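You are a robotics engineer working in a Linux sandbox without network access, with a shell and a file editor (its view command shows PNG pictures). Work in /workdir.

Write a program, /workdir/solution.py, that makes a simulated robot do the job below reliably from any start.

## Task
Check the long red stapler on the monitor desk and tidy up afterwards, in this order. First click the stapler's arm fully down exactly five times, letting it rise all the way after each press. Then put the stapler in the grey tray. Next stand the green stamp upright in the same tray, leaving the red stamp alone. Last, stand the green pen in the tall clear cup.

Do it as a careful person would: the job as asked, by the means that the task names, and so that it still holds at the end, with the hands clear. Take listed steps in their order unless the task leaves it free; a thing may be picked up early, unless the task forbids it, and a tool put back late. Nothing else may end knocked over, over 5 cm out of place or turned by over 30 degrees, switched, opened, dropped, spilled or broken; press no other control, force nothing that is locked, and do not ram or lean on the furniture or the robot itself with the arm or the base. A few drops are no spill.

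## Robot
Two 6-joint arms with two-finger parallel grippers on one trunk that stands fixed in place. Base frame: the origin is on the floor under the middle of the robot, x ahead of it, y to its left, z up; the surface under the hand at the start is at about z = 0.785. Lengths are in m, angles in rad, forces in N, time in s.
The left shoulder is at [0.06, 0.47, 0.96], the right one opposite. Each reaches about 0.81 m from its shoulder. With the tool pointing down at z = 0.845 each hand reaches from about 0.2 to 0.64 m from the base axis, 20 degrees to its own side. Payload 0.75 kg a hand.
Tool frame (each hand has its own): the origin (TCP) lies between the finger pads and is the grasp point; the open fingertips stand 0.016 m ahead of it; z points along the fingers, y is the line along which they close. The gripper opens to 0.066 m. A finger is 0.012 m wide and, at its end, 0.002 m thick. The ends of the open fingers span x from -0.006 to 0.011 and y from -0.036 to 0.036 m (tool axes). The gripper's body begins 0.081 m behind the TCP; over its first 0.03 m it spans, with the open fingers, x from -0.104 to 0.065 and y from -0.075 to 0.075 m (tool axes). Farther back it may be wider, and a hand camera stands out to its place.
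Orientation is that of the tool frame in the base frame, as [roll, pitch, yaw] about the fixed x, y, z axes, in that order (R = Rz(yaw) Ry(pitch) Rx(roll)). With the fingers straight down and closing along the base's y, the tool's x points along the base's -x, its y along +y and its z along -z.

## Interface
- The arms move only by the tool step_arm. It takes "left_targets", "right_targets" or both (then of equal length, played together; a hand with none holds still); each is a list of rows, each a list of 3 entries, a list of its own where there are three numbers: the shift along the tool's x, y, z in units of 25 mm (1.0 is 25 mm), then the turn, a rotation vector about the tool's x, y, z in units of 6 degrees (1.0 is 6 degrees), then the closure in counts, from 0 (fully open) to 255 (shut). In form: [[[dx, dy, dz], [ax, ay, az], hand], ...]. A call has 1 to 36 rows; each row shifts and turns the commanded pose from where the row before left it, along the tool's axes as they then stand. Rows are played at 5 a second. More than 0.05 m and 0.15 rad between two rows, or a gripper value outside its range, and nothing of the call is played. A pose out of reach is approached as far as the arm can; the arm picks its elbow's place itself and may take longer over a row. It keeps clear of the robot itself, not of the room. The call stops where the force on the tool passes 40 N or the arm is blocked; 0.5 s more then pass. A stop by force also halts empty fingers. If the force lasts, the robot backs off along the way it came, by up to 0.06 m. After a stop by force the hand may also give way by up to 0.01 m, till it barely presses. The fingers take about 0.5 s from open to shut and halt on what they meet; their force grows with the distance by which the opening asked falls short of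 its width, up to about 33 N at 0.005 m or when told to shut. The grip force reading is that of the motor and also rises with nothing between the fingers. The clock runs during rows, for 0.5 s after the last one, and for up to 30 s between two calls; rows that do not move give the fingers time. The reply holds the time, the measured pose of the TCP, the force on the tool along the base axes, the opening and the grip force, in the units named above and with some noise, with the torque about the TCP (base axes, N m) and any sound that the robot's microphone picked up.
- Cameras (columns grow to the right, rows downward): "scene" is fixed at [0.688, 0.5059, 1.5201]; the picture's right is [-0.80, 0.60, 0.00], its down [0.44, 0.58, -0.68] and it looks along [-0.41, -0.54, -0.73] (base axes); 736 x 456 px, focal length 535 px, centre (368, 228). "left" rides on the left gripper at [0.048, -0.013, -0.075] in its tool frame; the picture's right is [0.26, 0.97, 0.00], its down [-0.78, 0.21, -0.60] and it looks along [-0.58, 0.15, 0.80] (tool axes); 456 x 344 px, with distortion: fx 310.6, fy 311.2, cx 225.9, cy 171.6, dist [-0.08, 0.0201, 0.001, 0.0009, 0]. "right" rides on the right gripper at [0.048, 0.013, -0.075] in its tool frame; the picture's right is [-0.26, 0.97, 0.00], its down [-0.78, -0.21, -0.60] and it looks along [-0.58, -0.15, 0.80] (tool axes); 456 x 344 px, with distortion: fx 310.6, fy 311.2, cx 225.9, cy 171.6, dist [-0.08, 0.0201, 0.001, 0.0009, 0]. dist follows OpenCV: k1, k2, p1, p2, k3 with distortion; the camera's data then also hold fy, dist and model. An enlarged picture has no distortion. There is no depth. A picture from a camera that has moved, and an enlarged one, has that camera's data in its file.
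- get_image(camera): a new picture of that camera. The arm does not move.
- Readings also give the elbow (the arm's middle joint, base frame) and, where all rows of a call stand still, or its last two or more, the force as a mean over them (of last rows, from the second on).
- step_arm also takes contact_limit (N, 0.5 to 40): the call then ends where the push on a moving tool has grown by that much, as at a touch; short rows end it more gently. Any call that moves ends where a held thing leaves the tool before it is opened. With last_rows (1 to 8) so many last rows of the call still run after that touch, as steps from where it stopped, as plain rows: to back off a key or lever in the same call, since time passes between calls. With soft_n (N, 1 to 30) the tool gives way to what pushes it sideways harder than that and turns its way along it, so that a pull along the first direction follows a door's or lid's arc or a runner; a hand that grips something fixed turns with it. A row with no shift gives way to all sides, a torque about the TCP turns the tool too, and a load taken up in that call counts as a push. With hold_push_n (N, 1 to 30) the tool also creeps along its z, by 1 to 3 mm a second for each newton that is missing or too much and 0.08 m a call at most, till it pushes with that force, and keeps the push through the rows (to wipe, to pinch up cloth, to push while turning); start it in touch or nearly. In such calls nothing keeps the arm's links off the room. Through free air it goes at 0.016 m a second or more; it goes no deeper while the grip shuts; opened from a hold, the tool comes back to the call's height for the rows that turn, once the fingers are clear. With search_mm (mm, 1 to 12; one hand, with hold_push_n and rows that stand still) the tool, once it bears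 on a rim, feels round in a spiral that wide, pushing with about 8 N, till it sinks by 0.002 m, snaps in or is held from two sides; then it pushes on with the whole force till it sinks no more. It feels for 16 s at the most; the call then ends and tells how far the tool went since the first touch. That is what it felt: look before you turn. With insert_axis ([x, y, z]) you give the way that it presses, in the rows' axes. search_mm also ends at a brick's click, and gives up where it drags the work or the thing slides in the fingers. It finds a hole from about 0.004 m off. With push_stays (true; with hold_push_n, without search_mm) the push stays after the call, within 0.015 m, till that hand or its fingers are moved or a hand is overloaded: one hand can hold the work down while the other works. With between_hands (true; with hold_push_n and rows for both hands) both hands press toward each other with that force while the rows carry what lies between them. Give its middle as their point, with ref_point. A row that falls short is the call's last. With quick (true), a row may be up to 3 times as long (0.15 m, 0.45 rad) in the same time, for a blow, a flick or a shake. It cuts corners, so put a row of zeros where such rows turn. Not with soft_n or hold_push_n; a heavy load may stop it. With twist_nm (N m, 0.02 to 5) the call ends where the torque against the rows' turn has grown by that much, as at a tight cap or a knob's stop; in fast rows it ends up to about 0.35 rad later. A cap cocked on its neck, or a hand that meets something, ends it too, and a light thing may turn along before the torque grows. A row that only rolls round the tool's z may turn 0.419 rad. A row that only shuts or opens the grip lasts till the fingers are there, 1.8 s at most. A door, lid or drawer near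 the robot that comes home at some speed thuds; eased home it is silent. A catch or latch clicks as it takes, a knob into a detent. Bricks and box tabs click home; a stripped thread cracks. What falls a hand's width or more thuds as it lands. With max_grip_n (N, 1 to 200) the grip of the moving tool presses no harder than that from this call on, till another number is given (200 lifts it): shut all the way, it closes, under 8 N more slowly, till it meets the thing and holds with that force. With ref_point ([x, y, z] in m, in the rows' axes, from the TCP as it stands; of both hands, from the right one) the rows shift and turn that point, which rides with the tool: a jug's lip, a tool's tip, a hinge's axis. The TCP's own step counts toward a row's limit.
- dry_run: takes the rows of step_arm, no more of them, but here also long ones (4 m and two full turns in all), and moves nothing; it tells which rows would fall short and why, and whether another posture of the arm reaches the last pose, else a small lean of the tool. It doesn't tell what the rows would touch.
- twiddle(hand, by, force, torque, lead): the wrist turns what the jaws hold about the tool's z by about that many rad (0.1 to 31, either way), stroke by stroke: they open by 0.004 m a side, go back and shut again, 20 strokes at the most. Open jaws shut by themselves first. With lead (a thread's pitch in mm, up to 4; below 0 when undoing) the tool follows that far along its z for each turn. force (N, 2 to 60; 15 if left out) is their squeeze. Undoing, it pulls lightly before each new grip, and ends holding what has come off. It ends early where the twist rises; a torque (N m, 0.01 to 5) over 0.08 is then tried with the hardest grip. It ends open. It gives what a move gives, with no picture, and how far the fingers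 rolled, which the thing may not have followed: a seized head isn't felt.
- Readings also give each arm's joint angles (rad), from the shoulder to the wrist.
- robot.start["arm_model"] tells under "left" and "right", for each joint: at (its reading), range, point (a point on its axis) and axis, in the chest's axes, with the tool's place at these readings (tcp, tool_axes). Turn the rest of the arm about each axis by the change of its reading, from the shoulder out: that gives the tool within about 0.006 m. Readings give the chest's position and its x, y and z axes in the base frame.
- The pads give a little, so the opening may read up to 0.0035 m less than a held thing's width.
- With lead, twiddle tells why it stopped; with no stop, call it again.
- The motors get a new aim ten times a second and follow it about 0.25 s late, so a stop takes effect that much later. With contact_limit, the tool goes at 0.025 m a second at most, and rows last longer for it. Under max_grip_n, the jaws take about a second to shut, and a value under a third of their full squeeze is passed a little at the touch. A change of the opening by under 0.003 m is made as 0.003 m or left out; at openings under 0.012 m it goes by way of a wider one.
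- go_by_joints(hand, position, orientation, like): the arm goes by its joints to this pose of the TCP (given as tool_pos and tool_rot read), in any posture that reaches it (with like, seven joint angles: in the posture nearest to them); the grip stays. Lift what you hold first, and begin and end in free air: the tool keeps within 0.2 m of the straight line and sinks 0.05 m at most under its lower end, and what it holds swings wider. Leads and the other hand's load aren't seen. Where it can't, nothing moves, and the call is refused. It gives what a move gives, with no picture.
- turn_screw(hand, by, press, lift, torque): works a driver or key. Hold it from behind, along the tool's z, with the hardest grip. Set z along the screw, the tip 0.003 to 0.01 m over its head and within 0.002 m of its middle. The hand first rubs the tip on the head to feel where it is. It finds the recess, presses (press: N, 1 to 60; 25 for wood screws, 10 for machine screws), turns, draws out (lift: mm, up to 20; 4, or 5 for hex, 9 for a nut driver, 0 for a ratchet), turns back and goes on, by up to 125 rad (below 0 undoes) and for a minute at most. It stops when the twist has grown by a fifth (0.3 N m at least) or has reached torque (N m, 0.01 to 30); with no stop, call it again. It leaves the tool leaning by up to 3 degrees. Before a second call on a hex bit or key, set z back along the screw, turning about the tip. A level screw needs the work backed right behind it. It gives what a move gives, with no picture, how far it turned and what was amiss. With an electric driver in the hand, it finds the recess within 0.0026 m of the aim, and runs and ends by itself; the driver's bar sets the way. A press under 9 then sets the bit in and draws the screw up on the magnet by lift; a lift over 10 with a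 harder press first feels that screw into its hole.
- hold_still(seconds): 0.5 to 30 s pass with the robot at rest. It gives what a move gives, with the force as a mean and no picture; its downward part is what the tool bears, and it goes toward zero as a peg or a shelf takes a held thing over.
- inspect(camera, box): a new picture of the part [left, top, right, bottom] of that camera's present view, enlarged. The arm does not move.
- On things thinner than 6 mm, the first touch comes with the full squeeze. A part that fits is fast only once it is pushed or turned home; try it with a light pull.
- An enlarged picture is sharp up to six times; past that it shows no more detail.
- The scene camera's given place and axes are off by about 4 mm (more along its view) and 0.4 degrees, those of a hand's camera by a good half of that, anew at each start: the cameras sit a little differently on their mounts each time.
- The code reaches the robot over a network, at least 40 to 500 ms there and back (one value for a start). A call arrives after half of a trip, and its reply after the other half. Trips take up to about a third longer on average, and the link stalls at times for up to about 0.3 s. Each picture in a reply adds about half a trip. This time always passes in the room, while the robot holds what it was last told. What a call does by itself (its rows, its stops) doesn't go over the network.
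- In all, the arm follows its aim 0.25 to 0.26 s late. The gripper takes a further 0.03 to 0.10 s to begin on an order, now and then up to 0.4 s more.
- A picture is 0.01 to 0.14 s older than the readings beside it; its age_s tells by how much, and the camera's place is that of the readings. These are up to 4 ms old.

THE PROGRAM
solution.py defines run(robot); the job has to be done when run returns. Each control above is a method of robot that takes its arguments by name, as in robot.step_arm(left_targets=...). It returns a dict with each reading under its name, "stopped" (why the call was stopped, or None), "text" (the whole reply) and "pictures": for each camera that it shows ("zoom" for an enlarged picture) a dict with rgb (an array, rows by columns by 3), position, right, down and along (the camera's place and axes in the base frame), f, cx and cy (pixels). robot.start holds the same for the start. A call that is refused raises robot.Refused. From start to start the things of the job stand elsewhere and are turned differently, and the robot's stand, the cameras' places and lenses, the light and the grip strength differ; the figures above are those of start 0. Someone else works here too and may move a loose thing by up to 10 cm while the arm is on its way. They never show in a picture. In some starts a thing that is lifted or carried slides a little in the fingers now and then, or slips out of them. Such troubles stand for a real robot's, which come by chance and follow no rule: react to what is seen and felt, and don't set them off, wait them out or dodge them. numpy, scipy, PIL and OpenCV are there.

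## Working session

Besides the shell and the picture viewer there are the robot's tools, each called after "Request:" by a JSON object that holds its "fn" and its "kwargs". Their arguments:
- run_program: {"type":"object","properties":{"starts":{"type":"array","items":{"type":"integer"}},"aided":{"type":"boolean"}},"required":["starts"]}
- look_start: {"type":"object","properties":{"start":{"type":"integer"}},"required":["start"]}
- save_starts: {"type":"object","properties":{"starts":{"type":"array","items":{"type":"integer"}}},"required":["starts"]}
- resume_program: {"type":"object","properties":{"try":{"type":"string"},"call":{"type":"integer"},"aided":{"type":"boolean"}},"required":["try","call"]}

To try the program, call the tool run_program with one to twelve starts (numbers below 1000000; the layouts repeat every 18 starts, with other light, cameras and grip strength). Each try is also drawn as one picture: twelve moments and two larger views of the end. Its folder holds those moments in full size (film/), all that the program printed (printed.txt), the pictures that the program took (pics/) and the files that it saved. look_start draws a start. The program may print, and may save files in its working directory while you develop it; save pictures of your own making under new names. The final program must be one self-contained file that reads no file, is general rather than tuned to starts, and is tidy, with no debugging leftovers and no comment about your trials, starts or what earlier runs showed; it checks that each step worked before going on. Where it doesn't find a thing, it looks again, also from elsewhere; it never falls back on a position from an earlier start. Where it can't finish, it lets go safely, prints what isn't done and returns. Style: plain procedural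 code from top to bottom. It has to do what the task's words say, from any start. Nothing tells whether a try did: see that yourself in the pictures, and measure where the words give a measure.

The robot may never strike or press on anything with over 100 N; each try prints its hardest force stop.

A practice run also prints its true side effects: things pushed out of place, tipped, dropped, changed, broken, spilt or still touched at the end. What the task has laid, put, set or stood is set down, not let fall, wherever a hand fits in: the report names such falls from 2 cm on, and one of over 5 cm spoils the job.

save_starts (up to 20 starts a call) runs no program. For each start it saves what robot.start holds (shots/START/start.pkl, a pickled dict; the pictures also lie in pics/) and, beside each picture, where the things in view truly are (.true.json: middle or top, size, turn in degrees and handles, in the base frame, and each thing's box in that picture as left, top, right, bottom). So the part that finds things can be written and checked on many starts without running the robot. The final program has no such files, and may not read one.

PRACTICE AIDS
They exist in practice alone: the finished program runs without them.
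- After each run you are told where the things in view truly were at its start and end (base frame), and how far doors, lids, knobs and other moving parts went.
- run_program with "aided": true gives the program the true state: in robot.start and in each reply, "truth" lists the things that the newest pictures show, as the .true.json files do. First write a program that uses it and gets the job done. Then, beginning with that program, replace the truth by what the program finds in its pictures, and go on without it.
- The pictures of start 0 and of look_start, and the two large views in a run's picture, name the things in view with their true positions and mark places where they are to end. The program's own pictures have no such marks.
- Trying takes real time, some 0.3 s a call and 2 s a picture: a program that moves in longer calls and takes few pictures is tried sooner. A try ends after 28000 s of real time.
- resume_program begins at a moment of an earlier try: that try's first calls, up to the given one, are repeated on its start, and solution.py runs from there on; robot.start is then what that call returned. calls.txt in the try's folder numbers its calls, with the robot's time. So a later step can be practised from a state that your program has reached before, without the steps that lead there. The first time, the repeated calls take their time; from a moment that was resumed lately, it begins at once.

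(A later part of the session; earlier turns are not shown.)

```bash
cd /workdir; ls; ls dev src; wc -l src/*; cat dev/build.sh
```

```text
__pycache__
dev
pics
runs
shots
solution.py
src
start0
dev:
X.pkl
base.py
build.sh
camfit.pkl
camfit2.pkl
dbg.py
ed.py
exp1.py
exp2.py
exp3.py
exp4.py
first_ok.py
fitshape.py
lib.py
log.py
p2.py
p3.py
plan.py
s.png
s2.png
scenes0.png
scenes1.png
scenes2.png
sheet.py
snap.py
sumlog.py
t1.py
t10.py
t11.py
t12.py
t13.py
t14.py
t15.py
t16.py
t17.py
t18.py
t19.py
t2.py
t20.py
t21.py
t22.py
t23.py
t24.py
t3.py
t30.py
t31.py
t4.py
t5.py
t6.py
t7.py
t8.py
t9.py
vis.py
x_stretch.py

src:
1_geometry.py
2_vision.py
3_motion.py
4_job.py
  293 src/1_geometry.py
  390 src/2_vision.py
  225 src/3_motion.py
  441 src/4_job.py
 1349 total
#!/bin/sh
# build.sh [addon.py ...]
cd /workdir; cat src/[1-9]_*.py "$@" > solution.py; python3 -m py_compile solution.py
```

```bash
cd /workdir; cat src/1_geometry.py src/2_vision.py
```

```text
"""Click the stapler five times, put it and the green stamp in the tray, stand the pen in the cup.

Simple solids are fitted to the outlines in the pictures. One Kalman filter holds the poses of the
things together with the errors of the cameras and of the arms' joints, so every look also
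calibrates the robot. Grasps and routes are chosen by search, and each step is checked by sight or
by the readings before the next one begins.
"""
import itertools

import cv2
import numpy as np
from scipy.spatial import ConvexHull
from scipy.spatial.transform import Rotation

MM = 0.001
DEG = np.pi / 180
DESK = 0.785
UP = np.array([0.0, 0.0, 1.0])


# ---------------------------------------------------------------- geometry

def pose_of(position=(0, 0, 0), x=0.0, y=0.0, z=0.0):
    """A 4 x 4 pose from a position and turns about the fixed x, y and z axes."""
    pose = np.eye(4)
    pose[:3, :3] = Rotation.from_euler("xyz", [x, y, z]).as_matrix()
    pose[:3, 3] = position
    return pose


def placed(pose, points):
    """Points given in the axes of one or many poses, in the outer axes."""
    return points @ np.swapaxes(pose[..., :3, :3], -1, -2) + pose[..., None, :3, 3]


def shifted(pose, shift):
    moved = np.array(pose)
    moved[..., :3, 3] += shift
    return moved


def nudged(pose, twist):
    """A pose shifted and turned about its own origin, along the outer axes."""
    moved = shifted(pose, twist[:3])
    moved[:3, :3] = Rotation.from_rotvec(twist[3:]).as_matrix() @ pose[:3, :3]
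    return moved


def twist_between(a, b):
    turn = Rotation.from_matrix(b[:3, :3] @ a[:3, :3].T).as_rotvec()
    return np.r_[b[:3, 3] - a[:3, 3], turn]


def length(vectors):
    return np.linalg.norm(vectors, axis=-1)


def gap_to(corners, points):
    """How far points lie outside a box; negative inside it."""
    low, high = corners.min(0), corners.max(0)
    beyond = np.abs(points - (low + high) / 2) - (high - low) / 2
    return length(np.maximum(beyond, 0)) + np.minimum(beyond.max(-1), 0)


def block(x, y, z, far_x=None, far_y=None):
    """The corners of a box given in mm, which may taper to another rectangle at its second z."""
    ends = zip(z, (x, far_x or x), (y, far_y or y))
    return np.array([(a, b, c) for c, xs, ys in ends for a in xs for b in ys]) * MM


def walls(x, y, thickness, height):
    """The four walls of an open box with these half sizes, in mm."""
    return ([block((-x, x), (side * y, side * (y - thickness)), (0, height)) for side in (1, -1)]
            + [block((side * x, side * (x - thickness)), (-y, y), (0, height)) for side in (1, -1)])


def skin(corners, spacing):
    """Points spread over the faces of a block."""
    counts = [int(length(corners[7] - corners[7 - k]) / spacing) + 2 for k in (4, 2, 1)]
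    grid = np.array(list(itertools.product(*[np.linspace(0, 1, n) for n in counts])))
    grid = grid[((grid == 0) | (grid == 1)).any(1)]
    ends = np.array(list(itertools.product((0, 1), repeat=3)))
    return np.where(ends, grid[:, None], 1 - grid[:, None]).prod(2) @ corners


def rounded(balls, both_ends=False):
    """The hull of balls (x, y, z, radius in mm), mirrored in y and, if asked, in x."""
    balls = np.array(balls) * MM
    balls = np.r_[balls, balls * [1, -1, 1, 1]]
    if both_ends:
        balls = np.r_[balls, balls * [-1, 1, 1, 1]]
    height = np.linspace(-0.99, 0.99, 120)
    angle, radius = 2.39996 * np.arange(120), np.sqrt(1 - height ** 2)
    sphere = np.c_[radius * np.cos(angle), radius * np.sin(angle), height]
    points = (balls[:, None, :3] + balls[:, None, 3:] * sphere).reshape(-1, 3)
    return points[ConvexHull(points).vertices]


def turned(*rings):
    """The hull of rings (height, radius in mm) around the z axis."""
    angles = np.arange(32) * np.pi / 16
    return np.array([(r * np.cos(a), r * np.sin(a), z) for z, r in rings for a in angles]) * MM


# ---------------------------------------------------------------- the things and the room

# Each thing is a list of convex parts, named by their look; the first part identifies it.
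# The stapler's nose and the pen's tip point along +x.
STAMP_HANDLE = rounded([[15.8, 3.9, 61.7, 8], [15.8, 3.9, 37.5, 8]], True)
STAMP_FOOT = rounded([[23.9, 11, 2.8, 3], [23.9, 11, 26.5, 3]], True)
PARTS = {
    "stapler": [("red", rounded([[-62.8, 7.5, 34.5, 9.7], [-21.1, 10.4, 44.8, 7.7],
                                 [16.8, 8.4, 48.8, 10.1], [45.1, 8.8, 50.3, 8.7],
                                 [58.4, 6.8, 50.6, 9.2], [60.8, 2.3, 49.7, 8.1]])),
                ("dark", rounded([[69.5, 9, 5, 5.3], [64.2, 13.7, 4.5, 5.3]], True))],
    "green stamp": [("green", STAMP_HANDLE), ("dark", STAMP_FOOT)],
    "red stamp": [("red", STAMP_HANDLE), ("dark", STAMP_FOOT)],
    "pen": [("green", turned((-62, 3), (-58, 4.8), (19, 4.8))[:, ::-1]),
            ("dark", turned((20, 5), (53, 4.6))[:, ::-1])],
    "tray": [("slate", block((-100, 100), (-80, 80), (0, 22)))],
    "cup": [("clear", turned((0, 16), (85, 19.5)))],
}
PEN_SEAM = turned((14, 6), (23, 6))[:, ::-1]    # where the green fades into the dark grip
FINGER_END = np.array([[-1, 0, 16], [8.8, 0, 16], [-3.5, 2, 16], [8.6, 2, 16],
                       [-16.7, 4, -30], [20.7, 10.4, -30], [17.8, 21.7, -30]]) * MM

# Blocks to keep clear of. Floors count as lying 3 mm lower, since fingertips may touch them.
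STAMP_BLOCKS = [block((-27, 27), (-14, 14), (0, 30)), block((-24, 24), (-12, 12), (30, 70))]
BLOCKS = {
    "stapler": [block((-75, 0), (-19, 19), (0, 55)), block((0, 75), (-19, 19), (0, 60))],
    "green stamp": STAMP_BLOCKS,
    "red stamp": STAMP_BLOCKS,
    "pen": [block((-71, 71), (-5, 5), (-5, 5))],
    "tray": walls(100, 80, 6, 22) + [block((-100, 100), (-80, 80), (-10, 0))],
    "cup": walls(19, 19, 3, 85),
}
DESK_TOP = block((100, 1200), (-1200, 1200), (600, 782))
PLATFORM = block((-250, 180), (-620, 620), (750, 834))
TRAY_FLOOR, CUP_FLOOR = 3 * MM, 4 * MM
TRAY_INSIDE = np.array([0.094, 0.074])


# ---------------------------------------------------------------- the arms

SIDE = {"left": 1, "right": -1}
OTHER = {"left": "right", "right": "left"}
UPPER_ARM, FOREARM, HAND, CRANK = 0.3058, 0.3, 0.1997, 0.196
OPEN = 0.066
# Joint ranges that stay off the stops, the stretched elbow and the straight wrist.
LOWEST = np.array([-2.0, -1.5, 0.48, -2.6, 0.22, -2.95])
HIGHEST = np.array([2.0, 1.17, 2.75, 2.6, 2.13, 2.95])
FINGER = [block((-4, 9), (0, 3), (16, -30), (-19, 23), (2, 23)),
          block((-19, 23), (2, 23), (-30, -45), (-27, 30), (0, 33)),
          block((-27, 30), (0, 33), (-45, -81))]
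PALM = [block((-28, 32), (-77, 77), (-79, -112)), block((-106, -50), (-24, 24), (-80, -130)),
        block((36, 66), (-24, 24), (-74, -100)), block((-32, 32), (-32, 32), (-112, -235))]
LINK = block((-34, 34), (-34, 34), (-30, 320))


def shoulder(hand):
    return np.array([0.06, 0.47 * SIDE[hand], 0.96])


def link_poses(hand, joints):
    """The poses of upper arm, forearm and tool for one or many sets of six joint angles."""
    q = np.atleast_2d(joints)
    upper = Rotation.from_euler("ZY", np.c_[q[:, 0], q[:, 1] + CRANK])
    fore = Rotation.from_euler("ZY", np.c_[q[:, 0], q[:, 1] + q[:, 2]])
    tool = fore * Rotation.from_euler("ZYZ", q[:, 3:])
    poses = np.tile(np.eye(4), (3, len(q), 1, 1))
    poses[:, :, :3, :3] = [turn.as_matrix() for turn in (upper, fore, tool)]
    poses[0, :, :3, 3] = shoulder(hand)
    poses[1, :, :3, 3] = poses[0, :, :3, 3] + UPPER_ARM * poses[0, :, :3, 2]
    poses[2, :, :3, 3] = poses[1, :, :3, 3] + FOREARM * poses[1, :, :3, 2] + HAND * poses[2, :, :3, 2]
    return poses if np.ndim(joints) > 1 else poses[:, 0]


def solve_joints(hand, tools):
    """The joint angles for one or many tool poses; the elbow comes out straight where too far."""
    poses = tools.reshape(-1, 4, 4)
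    wrist = poses[:, :3, 3] - HAND * poses[:, :3, 2] - shoulder(hand)
    waist = np.arctan2(wrist[:, 1], wrist[:, 0])
    cosine = (length(wrist) ** 2 - UPPER_ARM ** 2 - FOREARM ** 2) / (2 * UPPER_ARM * FOREARM)
    bend = np.arccos(np.clip(cosine, -1, 1))
    lean = np.arctan2(length(wrist[:, :2]), wrist[:, 2]) - np.arctan2(
        FOREARM * np.sin(bend), UPPER_ARM + FOREARM * np.cos(bend))
    fore = Rotation.from_euler("ZY", np.c_[waist, lean + bend]).as_matrix()
    rest = np.swapaxes(fore, 1, 2) @ poses[:, :3, :3]
    joints = np.c_[waist, lean - CRANK, bend + CRANK, np.arctan2(rest[:, 1, 2], rest[:, 0, 2]),
                   np.arccos(np.clip(rest[:, 2, 2], -1, 1)), np.arctan2(rest[:, 2, 1], -rest[:, 2, 0])]
    return joints.reshape(tools.shape[:-2] + (6,))


def both_fingers(points, width):
    return [(points + [0, width / 2, 0]) * [1, side, 1] for side in (1, -1)]


def hand_blocks(width):
    return [corners for part in FINGER for corners in both_fingers(part, width)] + PALM


# ---------------------------------------------------------------- what the program knows

# The filter's entries with their first uncertainties. The things' own entries are set when found.
CAMERA_DOUBT = {"mount": [2 * MM] * 3 + [0.2 * DEG] * 3, "base": [3 * MM, 3 * MM, 1.5 * MM],
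                "zeros": np.array([0.9, 0.35, 0.5, 2.8, 1.6, 2.3]) * DEG,
                "play": np.array([0.08, 0.1, 0.15, 0.2, 0.3, 0.2]) * DEG}
DOUBT = {"scene": [3.5 * MM] * 3 + [0.3 * DEG] * 3,
         **{(hand, key): doubt for hand in SIDE for key, doubt in CAMERA_DOUBT.items()},
         **{name: [1.0] * 6 for name in PARTS}}
SLOT = {key: slice(end - len(DOUBT[key]), end)
        for key, end in zip(DOUBT, np.cumsum([len(doubt) for doubt in DOUBT.values()]))}
RESTING = np.array([15 * MM, 15 * MM, 0.3 * MM, 0.15 * DEG, 0.15 * DEG, 6 * DEG])
IN_HAND = np.array([4 * MM, 1 * MM, 4 * MM, 2 * DEG, 6 * DEG, 3 * DEG])
ASKEW = np.array([12 * MM] * 3 + [12 * DEG] * 3)

now = {}      # the robot, its last reply, the filter's mean and covariance
where = {}    # the poses of the things that have been found
arms = {}     # for each hand: commanded pose, opening, friction lags and what it holds


def read_tool(hand):
    reply = now["reply"]
    return pose_of(reply[hand + "_tool_pos"], *reply[hand + "_tool_rot"])


def joint_error(hand, mean=None):
    mean = now["mean"] if mean is None else mean
    return mean[SLOT[hand, "zeros"]] + mean[SLOT[hand, "play"]]


def true_joints(hand):
    return solve_joints(hand, read_tool(hand)) + joint_error(hand)


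def true_links(hand, joints):
    return shifted(link_poses(hand, joints), now["mean"][SLOT[hand, "base"]])


def true_tool(hand):
    return true_links(hand, true_joints(hand))[2]


def joints_for(hand, tools):
    return solve_joints(hand, shifted(tools, -now["mean"][SLOT[hand, "base"]]))


def opening(hand):
    return now["reply"][hand + "_gripper_width"]


def holder(name):
    return next((hand for hand in SIDE if arms[hand]["holds"] == name), None)


def arm_blocks(hand):
    """An arm as it stands, as (pose, corners) pairs."""
    upper, fore, tool = true_links(hand, true_joints(hand))
    return [(upper, LINK), (fore, LINK)] + [(tool, corners) for corners in hand_blocks(opening(hand))]


def believe(name, pose, doubt, frame=None):
    """Take a thing to be at this pose, forgetting where it was; the doubt may be about another frame."""
    slot, spread = SLOT[name], np.diag(doubt)
    if frame is not None:
        spread = np.kron(np.eye(2), frame[:3, :3]) @ spread
        spread[:3] += np.cross(spread[3:], pose[:3, 3] - frame[:3, 3], axis=0)
    where[name] = pose
    now["cov"][slot, :] = now["cov"][:, slot] = 0
    now["cov"][slot, slot] = spread @ spread.T


def loosen(key, doubt):
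    now["cov"][SLOT[key], SLOT[key]] += np.diag(np.square(doubt))


def within(name, points):
    """Points in a thing's own axes."""
    return placed(np.linalg.inv(where[name]), np.atleast_2d(points))


def middle(name):
    return placed(where[name], PARTS[name][0][1]).mean(0)


def upright(name):
    """Whether a thing's own z axis points roughly up."""
    return where[name][2, 2] > 0.7


def floor_under(name, point):
    in_tray = name != "tray" and "tray" in where and (np.abs(within("tray", point)[0, :2]) < TRAY_INSIDE).all()
    return DESK + TRAY_FLOOR * in_tray


# ---------------------------------------------------------------- pictures

PICTURE_SIZE = {"scene": (736, 456), "left": (456, 344), "right": (456, 344)}
SAMPLES = 64
BARE = {"pen": 0.8}    # the share of the outline that clip and button leave free


def look_maps(rgb):
    """How red, green, slate grey, dark or dimmed each pixel is, balanced on the white desk."""
    image = rgb.astype(np.float32) + 1
    grey = image.mean(2)
    pale = (np.ptp(image, axis=2) < 0.35 * grey) & (image.max(2) < 245)
    pale = pale if pale.sum() > 100 else grey > 0
    white = np.median(image[pale & (grey >= np.percentile(grey[pale], 65))], axis=0)
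    red, green, blue = cv2.split(cv2.GaussianBlur(image / white, (0, 0), 0.7))
    light = (red + green + blue) / 3
    return {"red": np.maximum(red - np.maximum(green, blue), 0) / 0.5,
            "green": np.maximum(green - np.maximum(red, blue), 0) / 0.2,
            "slate": cv2.GaussianBlur(np.clip((blue - red) / (light + 0.1), -0.05, 0.2), (0, 0), 1) / 0.15,
            "dark": -np.sqrt(np.minimum(light, 1.2)) / 0.45,
            "clear": -np.log(light) / 0.2, "light": light}


def view_of(camera, picture):
    """A picture with its camera's data and a mask of what the arms hide."""
    pose = pose_of(picture["position"])
    axes = np.c_[picture["right"], picture["down"], picture["along"]]
    pose[:3, :3] = Rotation.from_matrix(axes).as_matrix()
    view = {"camera": camera, "given": pose, "f": picture["f"], "rgb": picture["rgb"],
            "centre": np.array([picture["cx"], picture["cy"]]), "maps": look_maps(picture["rgb"])}
    if camera in SIDE:
        view["joints"] = solve_joints(camera, read_tool(camera))
        view["mount"] = np.linalg.inv(read_tool(camera)) @ pose
    eye = camera_pose(view, now["mean"])
    blocks = [pair for hand in SIDE for pair in arm_blocks(hand)[slice(2, 8) if hand == camera else slice(None)]]
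    hidden = np.zeros(view["rgb"].shape[:2], np.uint8)
    for base, corners in blocks:
        pixels, depth = project(view, eye, placed(base, skin(corners, 0.02)))
        if (depth > 0.004).sum() > 2:
            hull = cv2.convexHull(np.clip(pixels[depth > 0.004], -3e4, 3e4).astype(np.int32))
            cv2.fillConvexPoly(hidden, hull, 1)
    view["hidden"] = cv2.dilate(hidden, np.ones((5, 5)))
    return view


def take_view(camera, point=None, span=0.2):
    """A new picture: the whole view, or a part some `span` high around a point, if that is in view."""
    size = np.array(PICTURE_SIZE[camera])
    box = np.r_[0, 0, size]
    if point is not None:
        whole = now["whole"][camera]
        if camera in SIDE:
            whole = dict(whole, joints=solve_joints(camera, read_tool(camera)))
        pixels, depth = project(whole, camera_pose(whole, now["mean"]), point[None])
        half = size / 2 * np.clip(span * whole["f"] / max(depth[0], 0.02) / size[1], 1 / 6, 1)
< truncated lines 351-401 >
...n[:, 1], -run[:, 0]] / length(run)[:, None]
    bend = np.arccos(np.clip((normals * np.roll(normals, 1, 0)).sum(1), -1, 1))
    lead = length(run) / (length(run) + np.roll(length(run), 1))
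    share = length(run) / length(run).sum() + (bend * lead + np.roll(bend * (1 - lead), -1)) / (3 * np.pi)
    marks = np.interp((np.arange(SAMPLES) + 0.5) / SAMPLES, np.r_[0, np.cumsum(share)] / share.sum(),
                      np.arange(len(first) + 1))
    edge, part = marks.astype(int), (marks % 1)[:, None]
    spots = points[first[edge]] * (1 - part) + points[second[edge]] * part
    pixel, far = project(view, eye, spots)
    flat = np.c_[normals[edge], -(normals[edge] * (pixel - view["centre"])).sum(1) / view["f"]]
    return {"spots": spots, "pixels": pixel, "normals": normals[edge], "scale": view["f"] / far.mean(),
            "pull": view["f"] / far[:, None] * flat @ eye[:3, :3].T,
            "polygon": pixels[first].round().astype(np.int32)}


def contrast(view, look, line, shifts, gap, hidden):
    """Per shift in pixels and sample: how clearly the part shows inside its outline and not outside."""
    pixels = line["pixels"] + shifts[:, None]
    inner, outer = pixels - gap * line["normals"], pixels + gap * line["normals"]
    step = sample(view["maps"][look], inner) - sample(view["maps"][look], outer)
    if look == "clear":
        step = np.where(step > 3, -0.4, step)
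    usable = (sample(hidden, inner, 1) | sample(hidden, outer, 1)) == 0
    return np.clip(step / 0.4, -1, 1) * usable


def find_edges(view, look, line, reach, hidden):
    """Per sample: the way to the best edge along the normal, and whether it shows or could show."""
    offsets = np.arange(-reach - 1.5, reach + 1.51, 0.5)
    pixels = line["pixels"][:, None] + line["normals"][:, None] * offsets[:, None]
    blocked = sample(hidden, pixels, 1) > 0
    profile = sample(view["maps"][look], pixels)
    steps = (profile[:, :-6] - profile[:, 6:]) * ~(blocked[:, :-6] | blocked[:, 6:])
    steps = 2 * steps if look == "clear" else steps
    ways, rows = offsets[3:-3], np.arange(len(steps))
    best = np.argmax(np.minimum(steps, 0.6) * (1 - 0.5 * (ways / (reach + 1)) ** 2) + 0.05 * steps, 1)
    peak = np.maximum(steps - 0.5 * steps[rows, best, None], 0) * (np.abs(ways - ways[best, None]) <= 2)
    miss = (peak * ways).sum(1) / (peak.sum(1) + 1e-9) + 0.4
    visible = ~blocked[:, np.abs(offsets) <= 3].any(1)
    if look in ("dark", "clear"):
        visible &= sample(view["maps"]["light"], pixels)[:, offsets > 0].max(1) > 0.42
    return miss, visible & (steps[rows, best] > 0.15), visible


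def outlines(view, eye, poses):
    """The parts in view, nearest first, each with a mask of what lies in front of it."""
    cover = view["hidden"].copy()
    order = sorted(poses, key=lambda name: length(poses[name][:3, 3] - eye[:3, 3]) + (name == "tray"))
    for name in order:
        seam = outline(view, eye, placed(poses[name], PEN_SEAM)) if name == "pen" else None
        if seam:
            cv2.fillConvexPoly(cover, seam["polygon"], 1)
        for index, (look, points) in enumerate(PARTS[name]):
            line = outline(view, eye, placed(poses[name], points))
            if line is not None:
                yield name, index, look, line, cover
                if look != "clear":
                    cv2.fillConvexPoly(cover, line["polygon"], 1)


def grid_of(radius, count):
    steps = np.linspace(-radius, radius, count)
    return np.stack(np.meshgrid(steps, steps), -1).reshape(-1, 2)


# ---------------------------------------------------------------- fitting

def robust_step(rows, misses, spreads, weights, prior, offset):
    """A least-squares step that discounts outliers; also gives its information matrix."""
    step = np.zeros(len(prior))
    for _ in range(5):
        weight = weights / (spreads ** 2 + (misses - rows @ step) ** 2)
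        information = prior + rows.T @ (rows * weight[:, None])
        step = np.linalg.solve(information, rows.T @ (weight * misses) - prior @ offset)
    return step, information


def fit(view, names):
    """Fit the filter to the named things' outlines, without keeping the result.

    Gives the change of the filter, its information matrix, and for each thing how much of its
    outline could be seen and how much of that was met.
    """
    prior = information = np.linalg.inv(now["cov"])
    change = np.zeros(len(prior))
    slopes = camera_slopes(view, now["mean"])
    for sweep in range(8):
        poses = {name: nudged(pose, change[SLOT[name]]) for name, pose in where.items()}
        eye = camera_pose(view, now["mean"] + change)
        found, grades = [], {name: {"seen": 0, "met": 0, "score": 0} for name in names}
        for name, index, look, line, cover in outlines(view, eye, poses):
            if name not in names:
                continue
            pull, spots, scale = line["pull"], line["spots"], line["scale"]
            rows = -np.c_[pull, np.cross(spots - eye[:3, 3], pull)] @ slopes
            rows[:, SLOT[name]] = np.c_[pull, np.cross(spots - poses[name][:3, 3], pull)]
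            doubt = min(np.sqrt(((rows @ now["cov"]) * rows).sum(1).max()), 0.02 * scale, 25)
            tolerance = max(1.3, (2.0 if name == "tray" else 1.2) * MM * scale)
            reach = max(2.5 * doubt * 0.55 ** sweep, 2 * tolerance)
            miss, shows, visible = find_edges(view, look, line, round(reach), cover)
            if sweep == 0 and reach > 8:
                shifts = grid_of(reach, 25)
                score = contrast(view, look, line, shifts, reach / 12 + 1, cover).mean(1)
                miss = line["normals"] @ shifts[np.argmax(score - 0.1 * (length(shifts) / reach) ** 2)]
                shows, reach = np.full(SAMPLES, index == 0 and score.max() > 0.25), reach / 2
            weight = np.full(SAMPLES, 0.08 if name == "tray" or index else 0.2)
            found.append((rows[shows], miss[shows], np.full(shows.sum(), reach / 4), weight[shows]))
            stands_out = contrast(view, look, line, np.zeros((1, 2)), tolerance + 0.7, cover)[0] > 0.25
            met = (shows & stands_out & (np.abs(miss) < tolerance)).mean()
            grades[name]["score"] += 2 * met - visible.mean()
            if index == 0 and visible.any():
                grades[name].update(seen=visible.mean(), met=met / visible.mean() / BARE.get(name, 1))
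            elif visible.mean() > 0.4:
                # A second part that is plainly there, or plainly not, weighs in with the first.
                grade, share = grades[name], met / visible.mean()
                agrees = share > 0.7 if grade["met"] > 0.6 else share < 0.12
                grade["seen"] += 0.3 * (agrees and grade["seen"] > 0)
                grade["met"] /= 1 + (share < 0.12)
        if found:
            step, information = robust_step(*map(np.concatenate, zip(*found)), prior, change)
            change = change + step
    return change, information, grades


def verdict(name, grade):
    """True where a thing is seen in its place, False where it is seen not to be, else None."""
    if grade["seen"] < (0.5 if name == "cup" else 0.25 if grade["met"] > 0.9 else 0.4):
        return None
    return True if grade["met"] >= 0.65 else False if grade["met"] < 0.45 else None


def measure(view):
    """Update the filter with the things that fit a picture; gives each thing's grade."""
    for name in where:
        loosen(name, RESTING * [0.015, 0.015, 0, 0, 0, 0.02])
    names, grades = list(where), {}
    while names:
        change, information, latest = fit(view, names)
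        grades.update(latest)
        wrong = [name for name in names if grades[name]["seen"] > 0 and grades[name]["met"] < 0.6]
        if not wrong:
            now["cov"] = np.linalg.inv(information)
            for name in where:
                where[name] = nudged(where[name], change[SLOT[name]])
            now["mean"][:SLOT["stapler"].start] += change[:SLOT["stapler"].start]
            break
        names.remove(min(wrong, key=lambda name: grades[name]["met"]))
    return grades


def measure_grip(name, views):
    """Find how a held thing sits between the fingers, where it may have slid and turned."""
    hand, tried = holder(name), []
    for turn in (0, 0, 20, -20):
        tool = true_tool(hand)
        start = tried[0][1] if len(tried) == 1 else pose_of(y=turn * DEG) @ arms[hand]["grip"]
        believe(name, tool @ start, IN_HAND, tool)
        grades = [measure(view)[name] for view in views]
        grip = np.linalg.inv(true_tool(hand)) @ where[name]
        tried.append((sum(grade["score"] for grade in grades) - 0.25 * bool(turn), grip))
        settled = length(twist_between(start, grip)[3:]) < 4 * DEG
        if settled and all(grade["met"] >= 0.6 or grade["seen"] < 0.25 for grade in grades):
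            break
    arms[hand]["grip"] = max(tried, key=lambda pair: pair[0])[1]
    believe(name, true_tool(hand) @ arms[hand]["grip"], IN_HAND, true_tool(hand))


def measure_fingers(view):
    """Find how the hand's camera sits on its mount from the open fingers in its picture."""
    hand, slot = view["camera"], SLOT[view["camera"], "mount"]
    prior, mount = np.diag(1 / np.square(CAMERA_DOUBT["mount"])), np.zeros(6)
    nothing = np.zeros_like(view["hidden"])
    for reach in (30, 20, 12, 8, 5, 3, 3):
        eye, found = nudged(view["mount"], mount), []
        for finger in both_fingers(FINGER_END, OPEN):
            line = outline(view, eye, finger)
            miss, shows, _ = find_edges(view, "dark", line, reach, nothing)
            shows &= line["spots"][:, 2] > -0.012
            rows = -np.c_[line["pull"], np.cross(line["spots"] - eye[:3, 3], line["pull"])]
            found.append((rows[shows], miss[shows], np.full(shows.sum(), reach / 3), np.full(shows.sum(), 0.2)))
        rows, misses, spreads, weights = map(np.concatenate, zip(*found))
        step, information = robust_step(rows, misses, spreads, weights, prior, mount)
        mount += step
    if (np.abs(misses) < 1.2).sum() >= max(24, 0.8 * len(misses)):
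        now["mean"][slot] = mount
        now["cov"][slot, slot] = np.linalg.inv(information) + 0.04 * np.linalg.inv(prior)


# ---------------------------------------------------------------- searching a picture

def resting_poses(name, fallen):
    """How a thing can lie at the desk's origin: as usual and, if asked, fallen over."""
    poses = [pose_of([0, 0, 5 * MM * (name == "pen")])]
    if fallen and name == "stapler":
        poses += [pose_of([0, side * 0.03, 0.019], x=side * 90 * DEG) for side in (1, -1)]
    if fallen and name == "green stamp":
        poses += [pose_of([0.035, 0, 0.014], x=90 * DEG, z=-90 * DEG), pose_of([0.035, 0, 0.027], y=-90 * DEG)]
    return poses


def poses_in_cup():
    """How the pen can stand in the cup, leaning on its rim."""
    foot = where["cup"] @ pose_of([0, 0, CUP_FLOOR])
    return [foot @ pose_of(y=11 * DEG, z=turn * DEG) @ pose_of([0, 0, 0.071], y=end * DEG)
            for end in (90, -90) for turn in range(0, 360, 90)]


def candidates(view, name, fallen=False):
    """Poses anywhere on the desk at which a thing stands out in a picture, best first."""
    eye = camera_pose(view, now["mean"])
    cover = view["hidden"].copy()
    for other, _, _, line, _ in outlines(view, eye, where):
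        if other not in (name, "tray", "cup") or (other, name) == ("tray", "cup"):
            cv2.fillConvexPoly(cover, line["polygon"], 1)
    look, points = PARTS[name][0]
    turns = {"cup": [0], "tray": range(0, 180, 6)}.get(name, range(0, 360, 10))
    offsets = grid_of(0.025, {"cup": 21, "tray": 9}.get(name, 13))
    least = {"dark": -1.8, "clear": -9}.get(look, 0.3)
    marked = ((view["maps"][look] > least) & (cover == 0)).astype(np.uint8)
    distance = cv2.distanceTransform(1 - marked, cv2.DIST_L2, 3)
    cells = itertools.product(np.arange(0.18, 0.76, 0.05), np.arange(-0.4, 0.45, 0.05))
    found = []
    for cell, rest in itertools.product(cells, resting_poses(name, fallen)):
        centre = placed(pose_of([*cell, DESK]) @ rest, points).mean(0)
        pixels, depth = project(view, eye, centre + np.c_[np.r_[[[0, 0]], offsets], np.zeros(len(offsets) + 1)])
        scale = view["f"] / depth[0]
        if depth[0] < 0.05 or sample(distance, pixels[None, 1:], 1e6).min() > 0.012 * scale:
            continue
        for turn in turns:
            pose = pose_of([*cell, DESK], z=turn * DEG) @ rest
            score = np.zeros(len(offsets))
            for index, (part_look, part) in enumerate(PARTS[name]):
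                line = outline(view, eye, placed(pose, part))
                if line is None or (index and score.max() < 0.25):
                    break
                gap = max(1.5, (5 if name == "tray" else 3) * MM * scale)
                score += contrast(view, part_look, line, pixels[1:] - pixels[0], gap, cover).mean(1) / (1 + index)
            if score.max() > 0.2:
                pose = shifted(pose, np.r_[offsets[score.argmax()], 0])
                found.append((score.max(), shifted(pose, UP * (floor_under(name, pose[:3, 3]) - DESK))))
    distinct = []
    for _, pose in sorted(found, key=lambda pair: -pair[0])[:300]:
        apart = [twist_between(pose, other) for other in distinct]
        if all(length(twist[:3]) > 0.025 or length(twist[3:]) > 35 * DEG for twist in apart):
            distinct.append(pose)
    return distinct[:6]


def adopt(name, poses, doubt, view):
    """Fit a thing from each of these poses and keep the best fit, if the picture bears it out."""
    before, cov, tried = where.get(name), now["cov"].copy(), []
    for pose in poses:
        believe(name, pose, doubt)
        change, _, grades = fit(view, [name])
        tried.append((grades[name], nudged(pose, change[SLOT[name]])))
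    grade, pose = max(tried, key=lambda pair: pair[0]["score"])
    if grade["seen"] >= 0.4 and verdict(name, grade):
        believe(name, pose, doubt)
        if verdict(name, measure(view)[name]):
            return True
    else:
        now["cov"] = cov
    del where[name]
    if before is not None:
        where[name] = before
    return False


def close_view(camera, name, pose):
    points = np.concatenate([placed(pose, corners) for corners in BLOCKS[name]])
    return take_view(camera, points.mean(0), length(np.ptp(points, axis=0)) + 0.06)


def search(view, name, fallen=False):
    """Look for a thing all over a picture, and check the likely places in enlarged pictures."""
    poses = poses_in_cup() if fallen and name == "pen" and "cup" in where else candidates(view, name, fallen)
    for _ in range(2):
        near = [pose for pose in poses if length(pose[:3, 3] - poses[0][:3, 3]) < 0.06]
        poses = [pose for pose in poses if length(pose[:3, 3] - poses[0][:3, 3]) >= 0.06]
        close = close_view(view["camera"], name, near[0]) if near else None
        if close and any(adopt(name, near, doubt, close) for doubt in [RESTING, ASKEW][:1 + fallen]):
            return True
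    return False
```

```bash
cd /workdir; sed -n 52,112p src/2_vision.py; echo ------------; cat src/3_motion.py
```

```text
    if point is not None:
        whole = now["whole"][camera]
        if camera in SIDE:
            whole = dict(whole, joints=solve_joints(camera, read_tool(camera)))
        pixels, depth = project(whole, camera_pose(whole, now["mean"]), point[None])
        half = size / 2 * np.clip(span * whole["f"] / max(depth[0], 0.02) / size[1], 1 / 6, 1)
        if (np.abs(pixels[0] - size / 2) > size / 2 + half / 4).any():
            return None
        centre = np.clip(pixels[0], half, size - half)
        box = np.r_[centre - half, centre + half]
    reply = now["robot"].inspect(camera=camera, box=[int(round(edge)) for edge in box])
    return view_of(camera, reply["pictures"]["zoom"])


def camera_pose(view, mean):
    camera = view["camera"]
    if camera == "scene":
        return nudged(view["given"], mean[SLOT["scene"]])
    tool = link_poses(camera, view["joints"] + joint_error(camera, mean))[2]
    return shifted(tool, mean[SLOT[camera, "base"]]) @ nudged(view["mount"], mean[SLOT[camera, "mount"]])


def camera_slopes(view, mean):
    """How the camera shifts and turns with each entry of the filter."""
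    camera, pose = view["camera"], camera_pose(view, mean)
    slopes = np.zeros((6, len(mean)))
    for key in ["scene"] if camera == "scene" else [(camera, key) for key in CAMERA_DOUBT]:
        for i in range(SLOT[key].start, SLOT[key].stop):
            slopes[:, i] = twist_between(pose, camera_pose(view, mean + 1e-5 * np.eye(len(mean))[i])) / 1e-5
    return slopes


def project(view, eye, points):
    local = (points - eye[:3, 3]) @ eye[:3, :3]
    return local[:, :2] / np.maximum(local[:, 2:], 1e-4) * view["f"] + view["centre"], local[:, 2]


def sample(image, pixels, outside=None):
    """An image read at a 2-D array of pixels; beyond its border it is `outside` or runs on."""
    pixels = np.clip(pixels, -3e4, 3e4).astype(np.float32)
    if outside is None:
        return cv2.remap(image, pixels, None, cv2.INTER_LINEAR, borderMode=cv2.BORDER_REPLICATE)
    return cv2.remap(image, pixels, None, cv2.INTER_NEAREST, borderValue=outside)


# ---------------------------------------------------------------- outlines

def outline(view, eye, points):
    """Samples along a convex part's outline, as dense at its ends as along its sides."""
    pixels, depth = project(view, eye, points)
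    size = view["hidden"].shape[::-1]
    if depth.min() < 0.015 or (pixels.max(0) < 0).any() or (pixels.min(0) > size).any():
        return None
    first = cv2.convexHull(pixels.astype(np.float32), returnPoints=False)[:, 0]
    second = np.roll(first, -1)
    run = pixels[second] - pixels[first]
    normals = np.c_[run[:, 1], -run[:, 0]] / length(run)[:, None]
    bend = np.arccos(np.clip((normals * np.roll(normals, 1, 0)).sum(1), -1, 1))
    lead = length(run) / (length(run) + np.roll(length(run), 1))
    share = length(run) / length(run).sum() + (bend * lead + np.roll(bend * (1 - lead), -1)) / (3 * np.pi)
    marks = np.interp((np.arange(SAMPLES) + 0.5) / SAMPLES, np.r_[0, np.cumsum(share)] / share.sum(),
------------


# ---------------------------------------------------------------- clearance

def obstacles(hand, skip):
    things = [(where[name], corners) for name in where if name not in skip for corners in BLOCKS[name]]
    return things + arm_blocks(OTHER[hand]) + [(np.eye(4), corners) for corners in now["furniture"]]


def room(hand, joints, width, load=None, grip=None, skip=None):
    """For each posture and obstacle: how much room the arm and its load have beyond their margins."""
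    upper, fore, tool = true_links(hand, joints)
    parts = [(tool, skin(corners, 3 * margin), margin)
             for part, margin in zip(FINGER, (3 * MM, 6 * MM, 8 * MM)) for corners in both_fingers(part, width)]
    parts += [(tool, skin(corners, 0.025), 12 * MM) for corners in PALM]
    parts += [(link, skin(LINK, 0.04), 20 * MM) for link in (upper, fore)]
    if load:
        parts += [(tool @ grip, skin(corners, 0.014), 2 * MM) for corners in BLOCKS[load]]
    points = np.concatenate([placed(poses, spots) for poses, spots, _ in parts], 1)
    margins = np.concatenate([np.full(len(spots), margin) for _, spots, margin in parts])
    gaps = [(gap_to(corners, (points - pose[:3, 3]) @ pose[:3, :3]) - margins).min(1)
            for pose, corners in obstacles(hand, (load, skip))]
    palm = np.concatenate([skin(corners, 0.025) for corners in PALM[:3]])
    return np.transpose(gaps + [gap_to(LINK, placed(np.linalg.inv(fore) @ tool, palm)).min(1) - 10 * MM])


def strain(hand, joints):
    """How awkward postures are; infinite beyond the joints' ranges."""
    read = joints - joint_error(hand)
    spare = np.minimum(read - LOWEST, HIGHEST - read)
    awkward = np.exp(-np.maximum(spare, 0) / [0.1, 0.1, 0.25, 0.2, 0.2, 0.2]) @ [1, 1, 4, 1, 1, 1]
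    return np.where((spare >= 0).all(-1), awkward + 0.05 * (read[..., 3] ** 2 + read[..., 5] ** 2), np.inf)


def choose(hand, sweeps, costs, width, count=1, **load):
    """The cheapest sweeps of tool poses that are within reach and clear, as (cost, index) pairs.

    After repeated trouble the choice is varied, so as not to fail in the same way again.
    """
    joints = joints_for(hand, sweeps)
    jumps = np.abs(np.diff(joints, axis=1)).max((1, 2), initial=0) > 1
    costs = np.where(jumps, np.inf, costs + strain(hand, joints).max(1))
    costs += now["whim"] * now["dice"].random(len(costs))
    order, good = np.argsort(costs)[:min(np.isfinite(costs).sum(), 300)], []
    for first in range(0, len(order), 15):
        batch = order[first:first + 15]
        if len(good) >= count and costs[batch[0]] > sorted(good)[count - 1][0] - 0.3:
            break
        gaps = room(hand, joints[batch].reshape(-1, 6), width, **load).reshape(len(batch), sweeps.shape[1], -1)
        for index, gap in zip(batch, gaps.min(1)):
            if gap.min() >= 0:
                good.append((costs[index] + np.exp(-gap[gap > 0] / (6 * MM)).sum(), index))
    return sorted(good)[:count]


# ---------------------------------------------------------------- moving an arm

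# How far each joint trails its command, moving down its range and up it; refined after each move.
FIRST_LAGS = np.array([[-0.07, -1.1, -0.45, 0, -0.2, -0.15], [0.05, 0.55, 0.3, 0, 0.2, 0.15]]) * DEG
STRETCHED = 0.88
BRISK, GENTLE, SLOW = 1.0, 0.6, 0.25
LIFTS = (0, 0.025, 0.05, 0.09, 0.14, 0.2)


def joint_lag(hand):
    return solve_joints(hand, arms[hand]["aim"]) - solve_joints(hand, read_tool(hand))


def play(hand, aims):
    """Command these tool poses row by row; raises where the arm is stopped or loses its load."""
    arm, rows = arms[hand], []
    closure = round(255 * (1 - arm["width"] / OPEN))
    for aim in aims:
        twist = twist_between(arm["aim"], aim)
        count = int(max(length(twist[:3]) / 0.045, length(twist[3:]) / 0.14)) + 1
        for _ in range(count):
            shift, turn = twist.reshape(2, 3) @ arm["aim"][:3, :3] / count
            rows.append([(shift / 0.025).tolist(), (turn / (6 * DEG)).tolist(), closure])
            arm["aim"] = nudged(arm["aim"], twist / count)
    before = true_joints(hand)
    for first in range(0, len(rows), 36):
        now["reply"] = now["robot"].step_arm(**{hand + "_targets": rows[first:first + 36]})
        if now["reply"]["stopped"]:
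            arm["aim"] = read_tool(hand)
            break
    # The joints' play is only known near the posture in which it was seen.
    kept, slot = np.exp(-length(true_joints(hand) - before) / 0.5), SLOT[hand, "play"]
    now["mean"][slot] *= kept
    now["cov"][slot, :] *= kept
    now["cov"][:, slot] *= kept
    loosen((hand, "play"), CAMERA_DOUBT["play"] * np.sqrt(1 - kept ** 2))
    name = arm["holds"]
    if name and opening(hand) < 0.5 * arm["held width"]:
        arm["holds"] = None
        del where[name]
        raise RuntimeError(f"the {name} slipped out of the fingers")
    if name:
        believe(name, true_tool(hand) @ arm["grip"], IN_HAND, true_tool(hand))
    if now["reply"]["stopped"]:
        raise RuntimeError(f"the {hand} arm was stopped: {now['reply']['stopped']}")


def follow(hand, path, pace):
    """Move along a path of joint angles, easing in and out and leading each joint by its lag."""
    tools = link_poses(hand, path)[2]
    turns = Rotation.from_matrix(tools[1:, :3, :3] @ np.swapaxes(tools[:-1, :3, :3], 1, 2)).magnitude()
    steps = np.max([length(np.diff(tools[:, :3, 3], axis=0)) / 0.03, turns / 0.12,
                    np.abs(np.diff(path, axis=0)).max(1) / 0.12], axis=0)
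    marks = np.r_[0, np.cumsum(steps / pace + 1e-9)]
    bounds = np.linspace(0, marks[-1], int(marks[-1] / 22) + 2)
    lags = arms[hand]["lags"]
    for start, end in zip(bounds, bounds[1:]):
        share = np.linspace(0, 1, int(1.5 * (end - start)) + 3)[1:]
        times = start + (end - start) * share ** 2 * (3 - 2 * share)
        joints = np.transpose([np.interp(times, marks, column) for column in path.T])
        lag, commands = joint_lag(hand), []
        for last, target in zip(np.r_[[true_joints(hand)], joints], joints):
            lag = np.clip(lag + 25 * (target - last), *lags)
            commands.append(target - joint_error(hand) + lag)
        play(hand, link_poses(hand, np.array(commands + commands[-1:]))[2])
        lags[:] = np.where(lags == lag, joint_lag(hand), lags)
        lags[:] = np.sort(np.clip(lags, FIRST_LAGS - DEG, FIRST_LAGS + DEG), axis=0)


def straight(hand, first, last):
    """Joint angles that take the tool straight from one posture to another."""
    start, end = true_links(hand, np.array([first, last]))[2]
    twist = twist_between(start, end)
    count = int(max(length(twist[:3]) / 0.012, length(twist[3:]) / 0.06)) + 2
    return joints_for(hand, np.array([nudged(start, twist * share) for share in np.linspace(0, 1, count)]))


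def possible(path, first):
    """Whether a path is smooth and keeps to the joints' ranges, or at least to those it starts from."""
    within_range = (path > np.minimum(LOWEST, first) - 0.08) & (path < np.maximum(HIGHEST, first) + 0.08)
    return within_range.all() and np.abs(np.diff(path, axis=0)).max() < 0.35


def reach(hand, tool, pace=SLOW, tolerance=1 * MM):
    """Move the tool straight to a pose nearby, and correct what it falls short."""
    for _ in range(4):
        path = straight(hand, true_joints(hand), joints_for(hand, tool))
        if not possible(path, path[0]):
            raise RuntimeError(f"the {hand} hand can't reach that far")
        follow(hand, path, pace)
        miss = twist_between(true_tool(hand), tool)
        if length(miss[:3]) < tolerance and length(miss[3:]) < 12 * tolerance:
            break


def raised(hand, joints, lift):
    """A posture with the tool higher up, drawn toward the shoulder where need be; or None."""
    tool = true_links(hand, joints)[2]
    inward = (shoulder(hand) - tool[:3, 3]) * [1, 1, 0]
    for pull in (0, 0.5, 1):
        higher = joints_for(hand, shifted(tool, lift * (UP + pull * inward / length(inward))))
        if lift == 0 or (np.isfinite(strain(hand, higher)) and higher[2] > min(joints[2], STRETCHED) - 0.05):
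            return higher
    return None


def drawn_in(hand, joints, lift):
    """Two paths that bend a nearly straight arm: up from the shoulder, then down from the elbow.

    Turning against each other there, the two joints' friction would read as a force that stops the arm.
    """
    bend = STRETCHED + 0.12 - joints[2]
    swing = bend / 2 + 0.02 + lift / (UPPER_ARM + FOREARM)
    corners = np.tile(joints, (3, 1))
    corners[1:, 1:3] += [[-swing, -0.01], [0.01 - swing, bend]]
    tool, paths = true_links(hand, joints)[2], []
    for start, end in zip(corners, corners[1:]):
        tools = true_links(hand, np.linspace(start, end, 16))[2]
        tools[:, :3, 3] += HAND * (tool[:3, 2] - tools[:, :3, 2])
        tools[:, :3, :3] = tool[:3, :3]
        paths.append(joints_for(hand, tools))
    return paths


def route(hand, first, last, margin):
    """The lowest clear way between two postures, as paths up, across and down; or None."""
    body = {"width": opening(hand), "load": arms[hand]["holds"], "grip": arms[hand]["grip"]}
    needed = np.minimum(room(hand, np.array([first, last]), **body).min(0) - 2 * MM, margin)

    def checked(*paths):
        fine = all(possible(path, first) and (room(hand, path, **body) >= needed).all() for path in paths)
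        return list(paths) if fine else None

    def leg(a, b, by_joints=False):
        if a is None or b is None:
            return None
        path = np.linspace(a, b, int(np.abs(b - a).max() / 0.03) + 2) if by_joints else straight(hand, a, b)
        return checked(path) if path[:, 2].min() > min(a[2], b[2], STRETCHED) - 0.05 else None

    ups = {lift: checked(*drawn_in(hand, first, lift)) if first[2] < STRETCHED and last[2] > STRETCHED
           else leg(first, raised(hand, first, lift)) for lift in LIFTS}
    downs = {lift: leg(raised(hand, last, lift), last) for lift in LIFTS}
    ways = [(up + down + 0.06 * by_joints, up, down, by_joints) for up in LIFTS for down in LIFTS
            for by_joints in (False, True) if ups[up] and downs[down]]
    for _, up, down, by_joints in sorted(ways):
        across = leg(ups[up][-1][-1], downs[down][0][0], by_joints)
        if across:
            return [path for path in ups[up] + across + downs[down] if np.ptp(path, axis=0).max() > 0.005]
    return None


def travel(hand, tool):
    """Move the tool to a pose, around whatever is in the way."""
    first, last = true_joints(hand), joints_for(hand, tool)
    if np.abs(last - first).max() < 0.02:
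        return
    paths = route(hand, first, last, 15 * MM) or route(hand, first, last, 2 * MM)
    if not paths:
        raise RuntimeError(f"the {hand} arm has no clear way")
    for path in paths:
        follow(hand, path, GENTLE if arms[hand]["holds"] else BRISK)


def set_fingers(hand, width, stages=1):
    """Open or shut the fingers to a width; in several stages this is gentler."""
    arm = arms[hand]
    if width != arm["width"]:
        for stage in np.linspace(min(opening(hand), OPEN), width, stages + 1)[1:]:
            arm["width"] = stage
            play(hand, [arm["aim"]] * 2)
```

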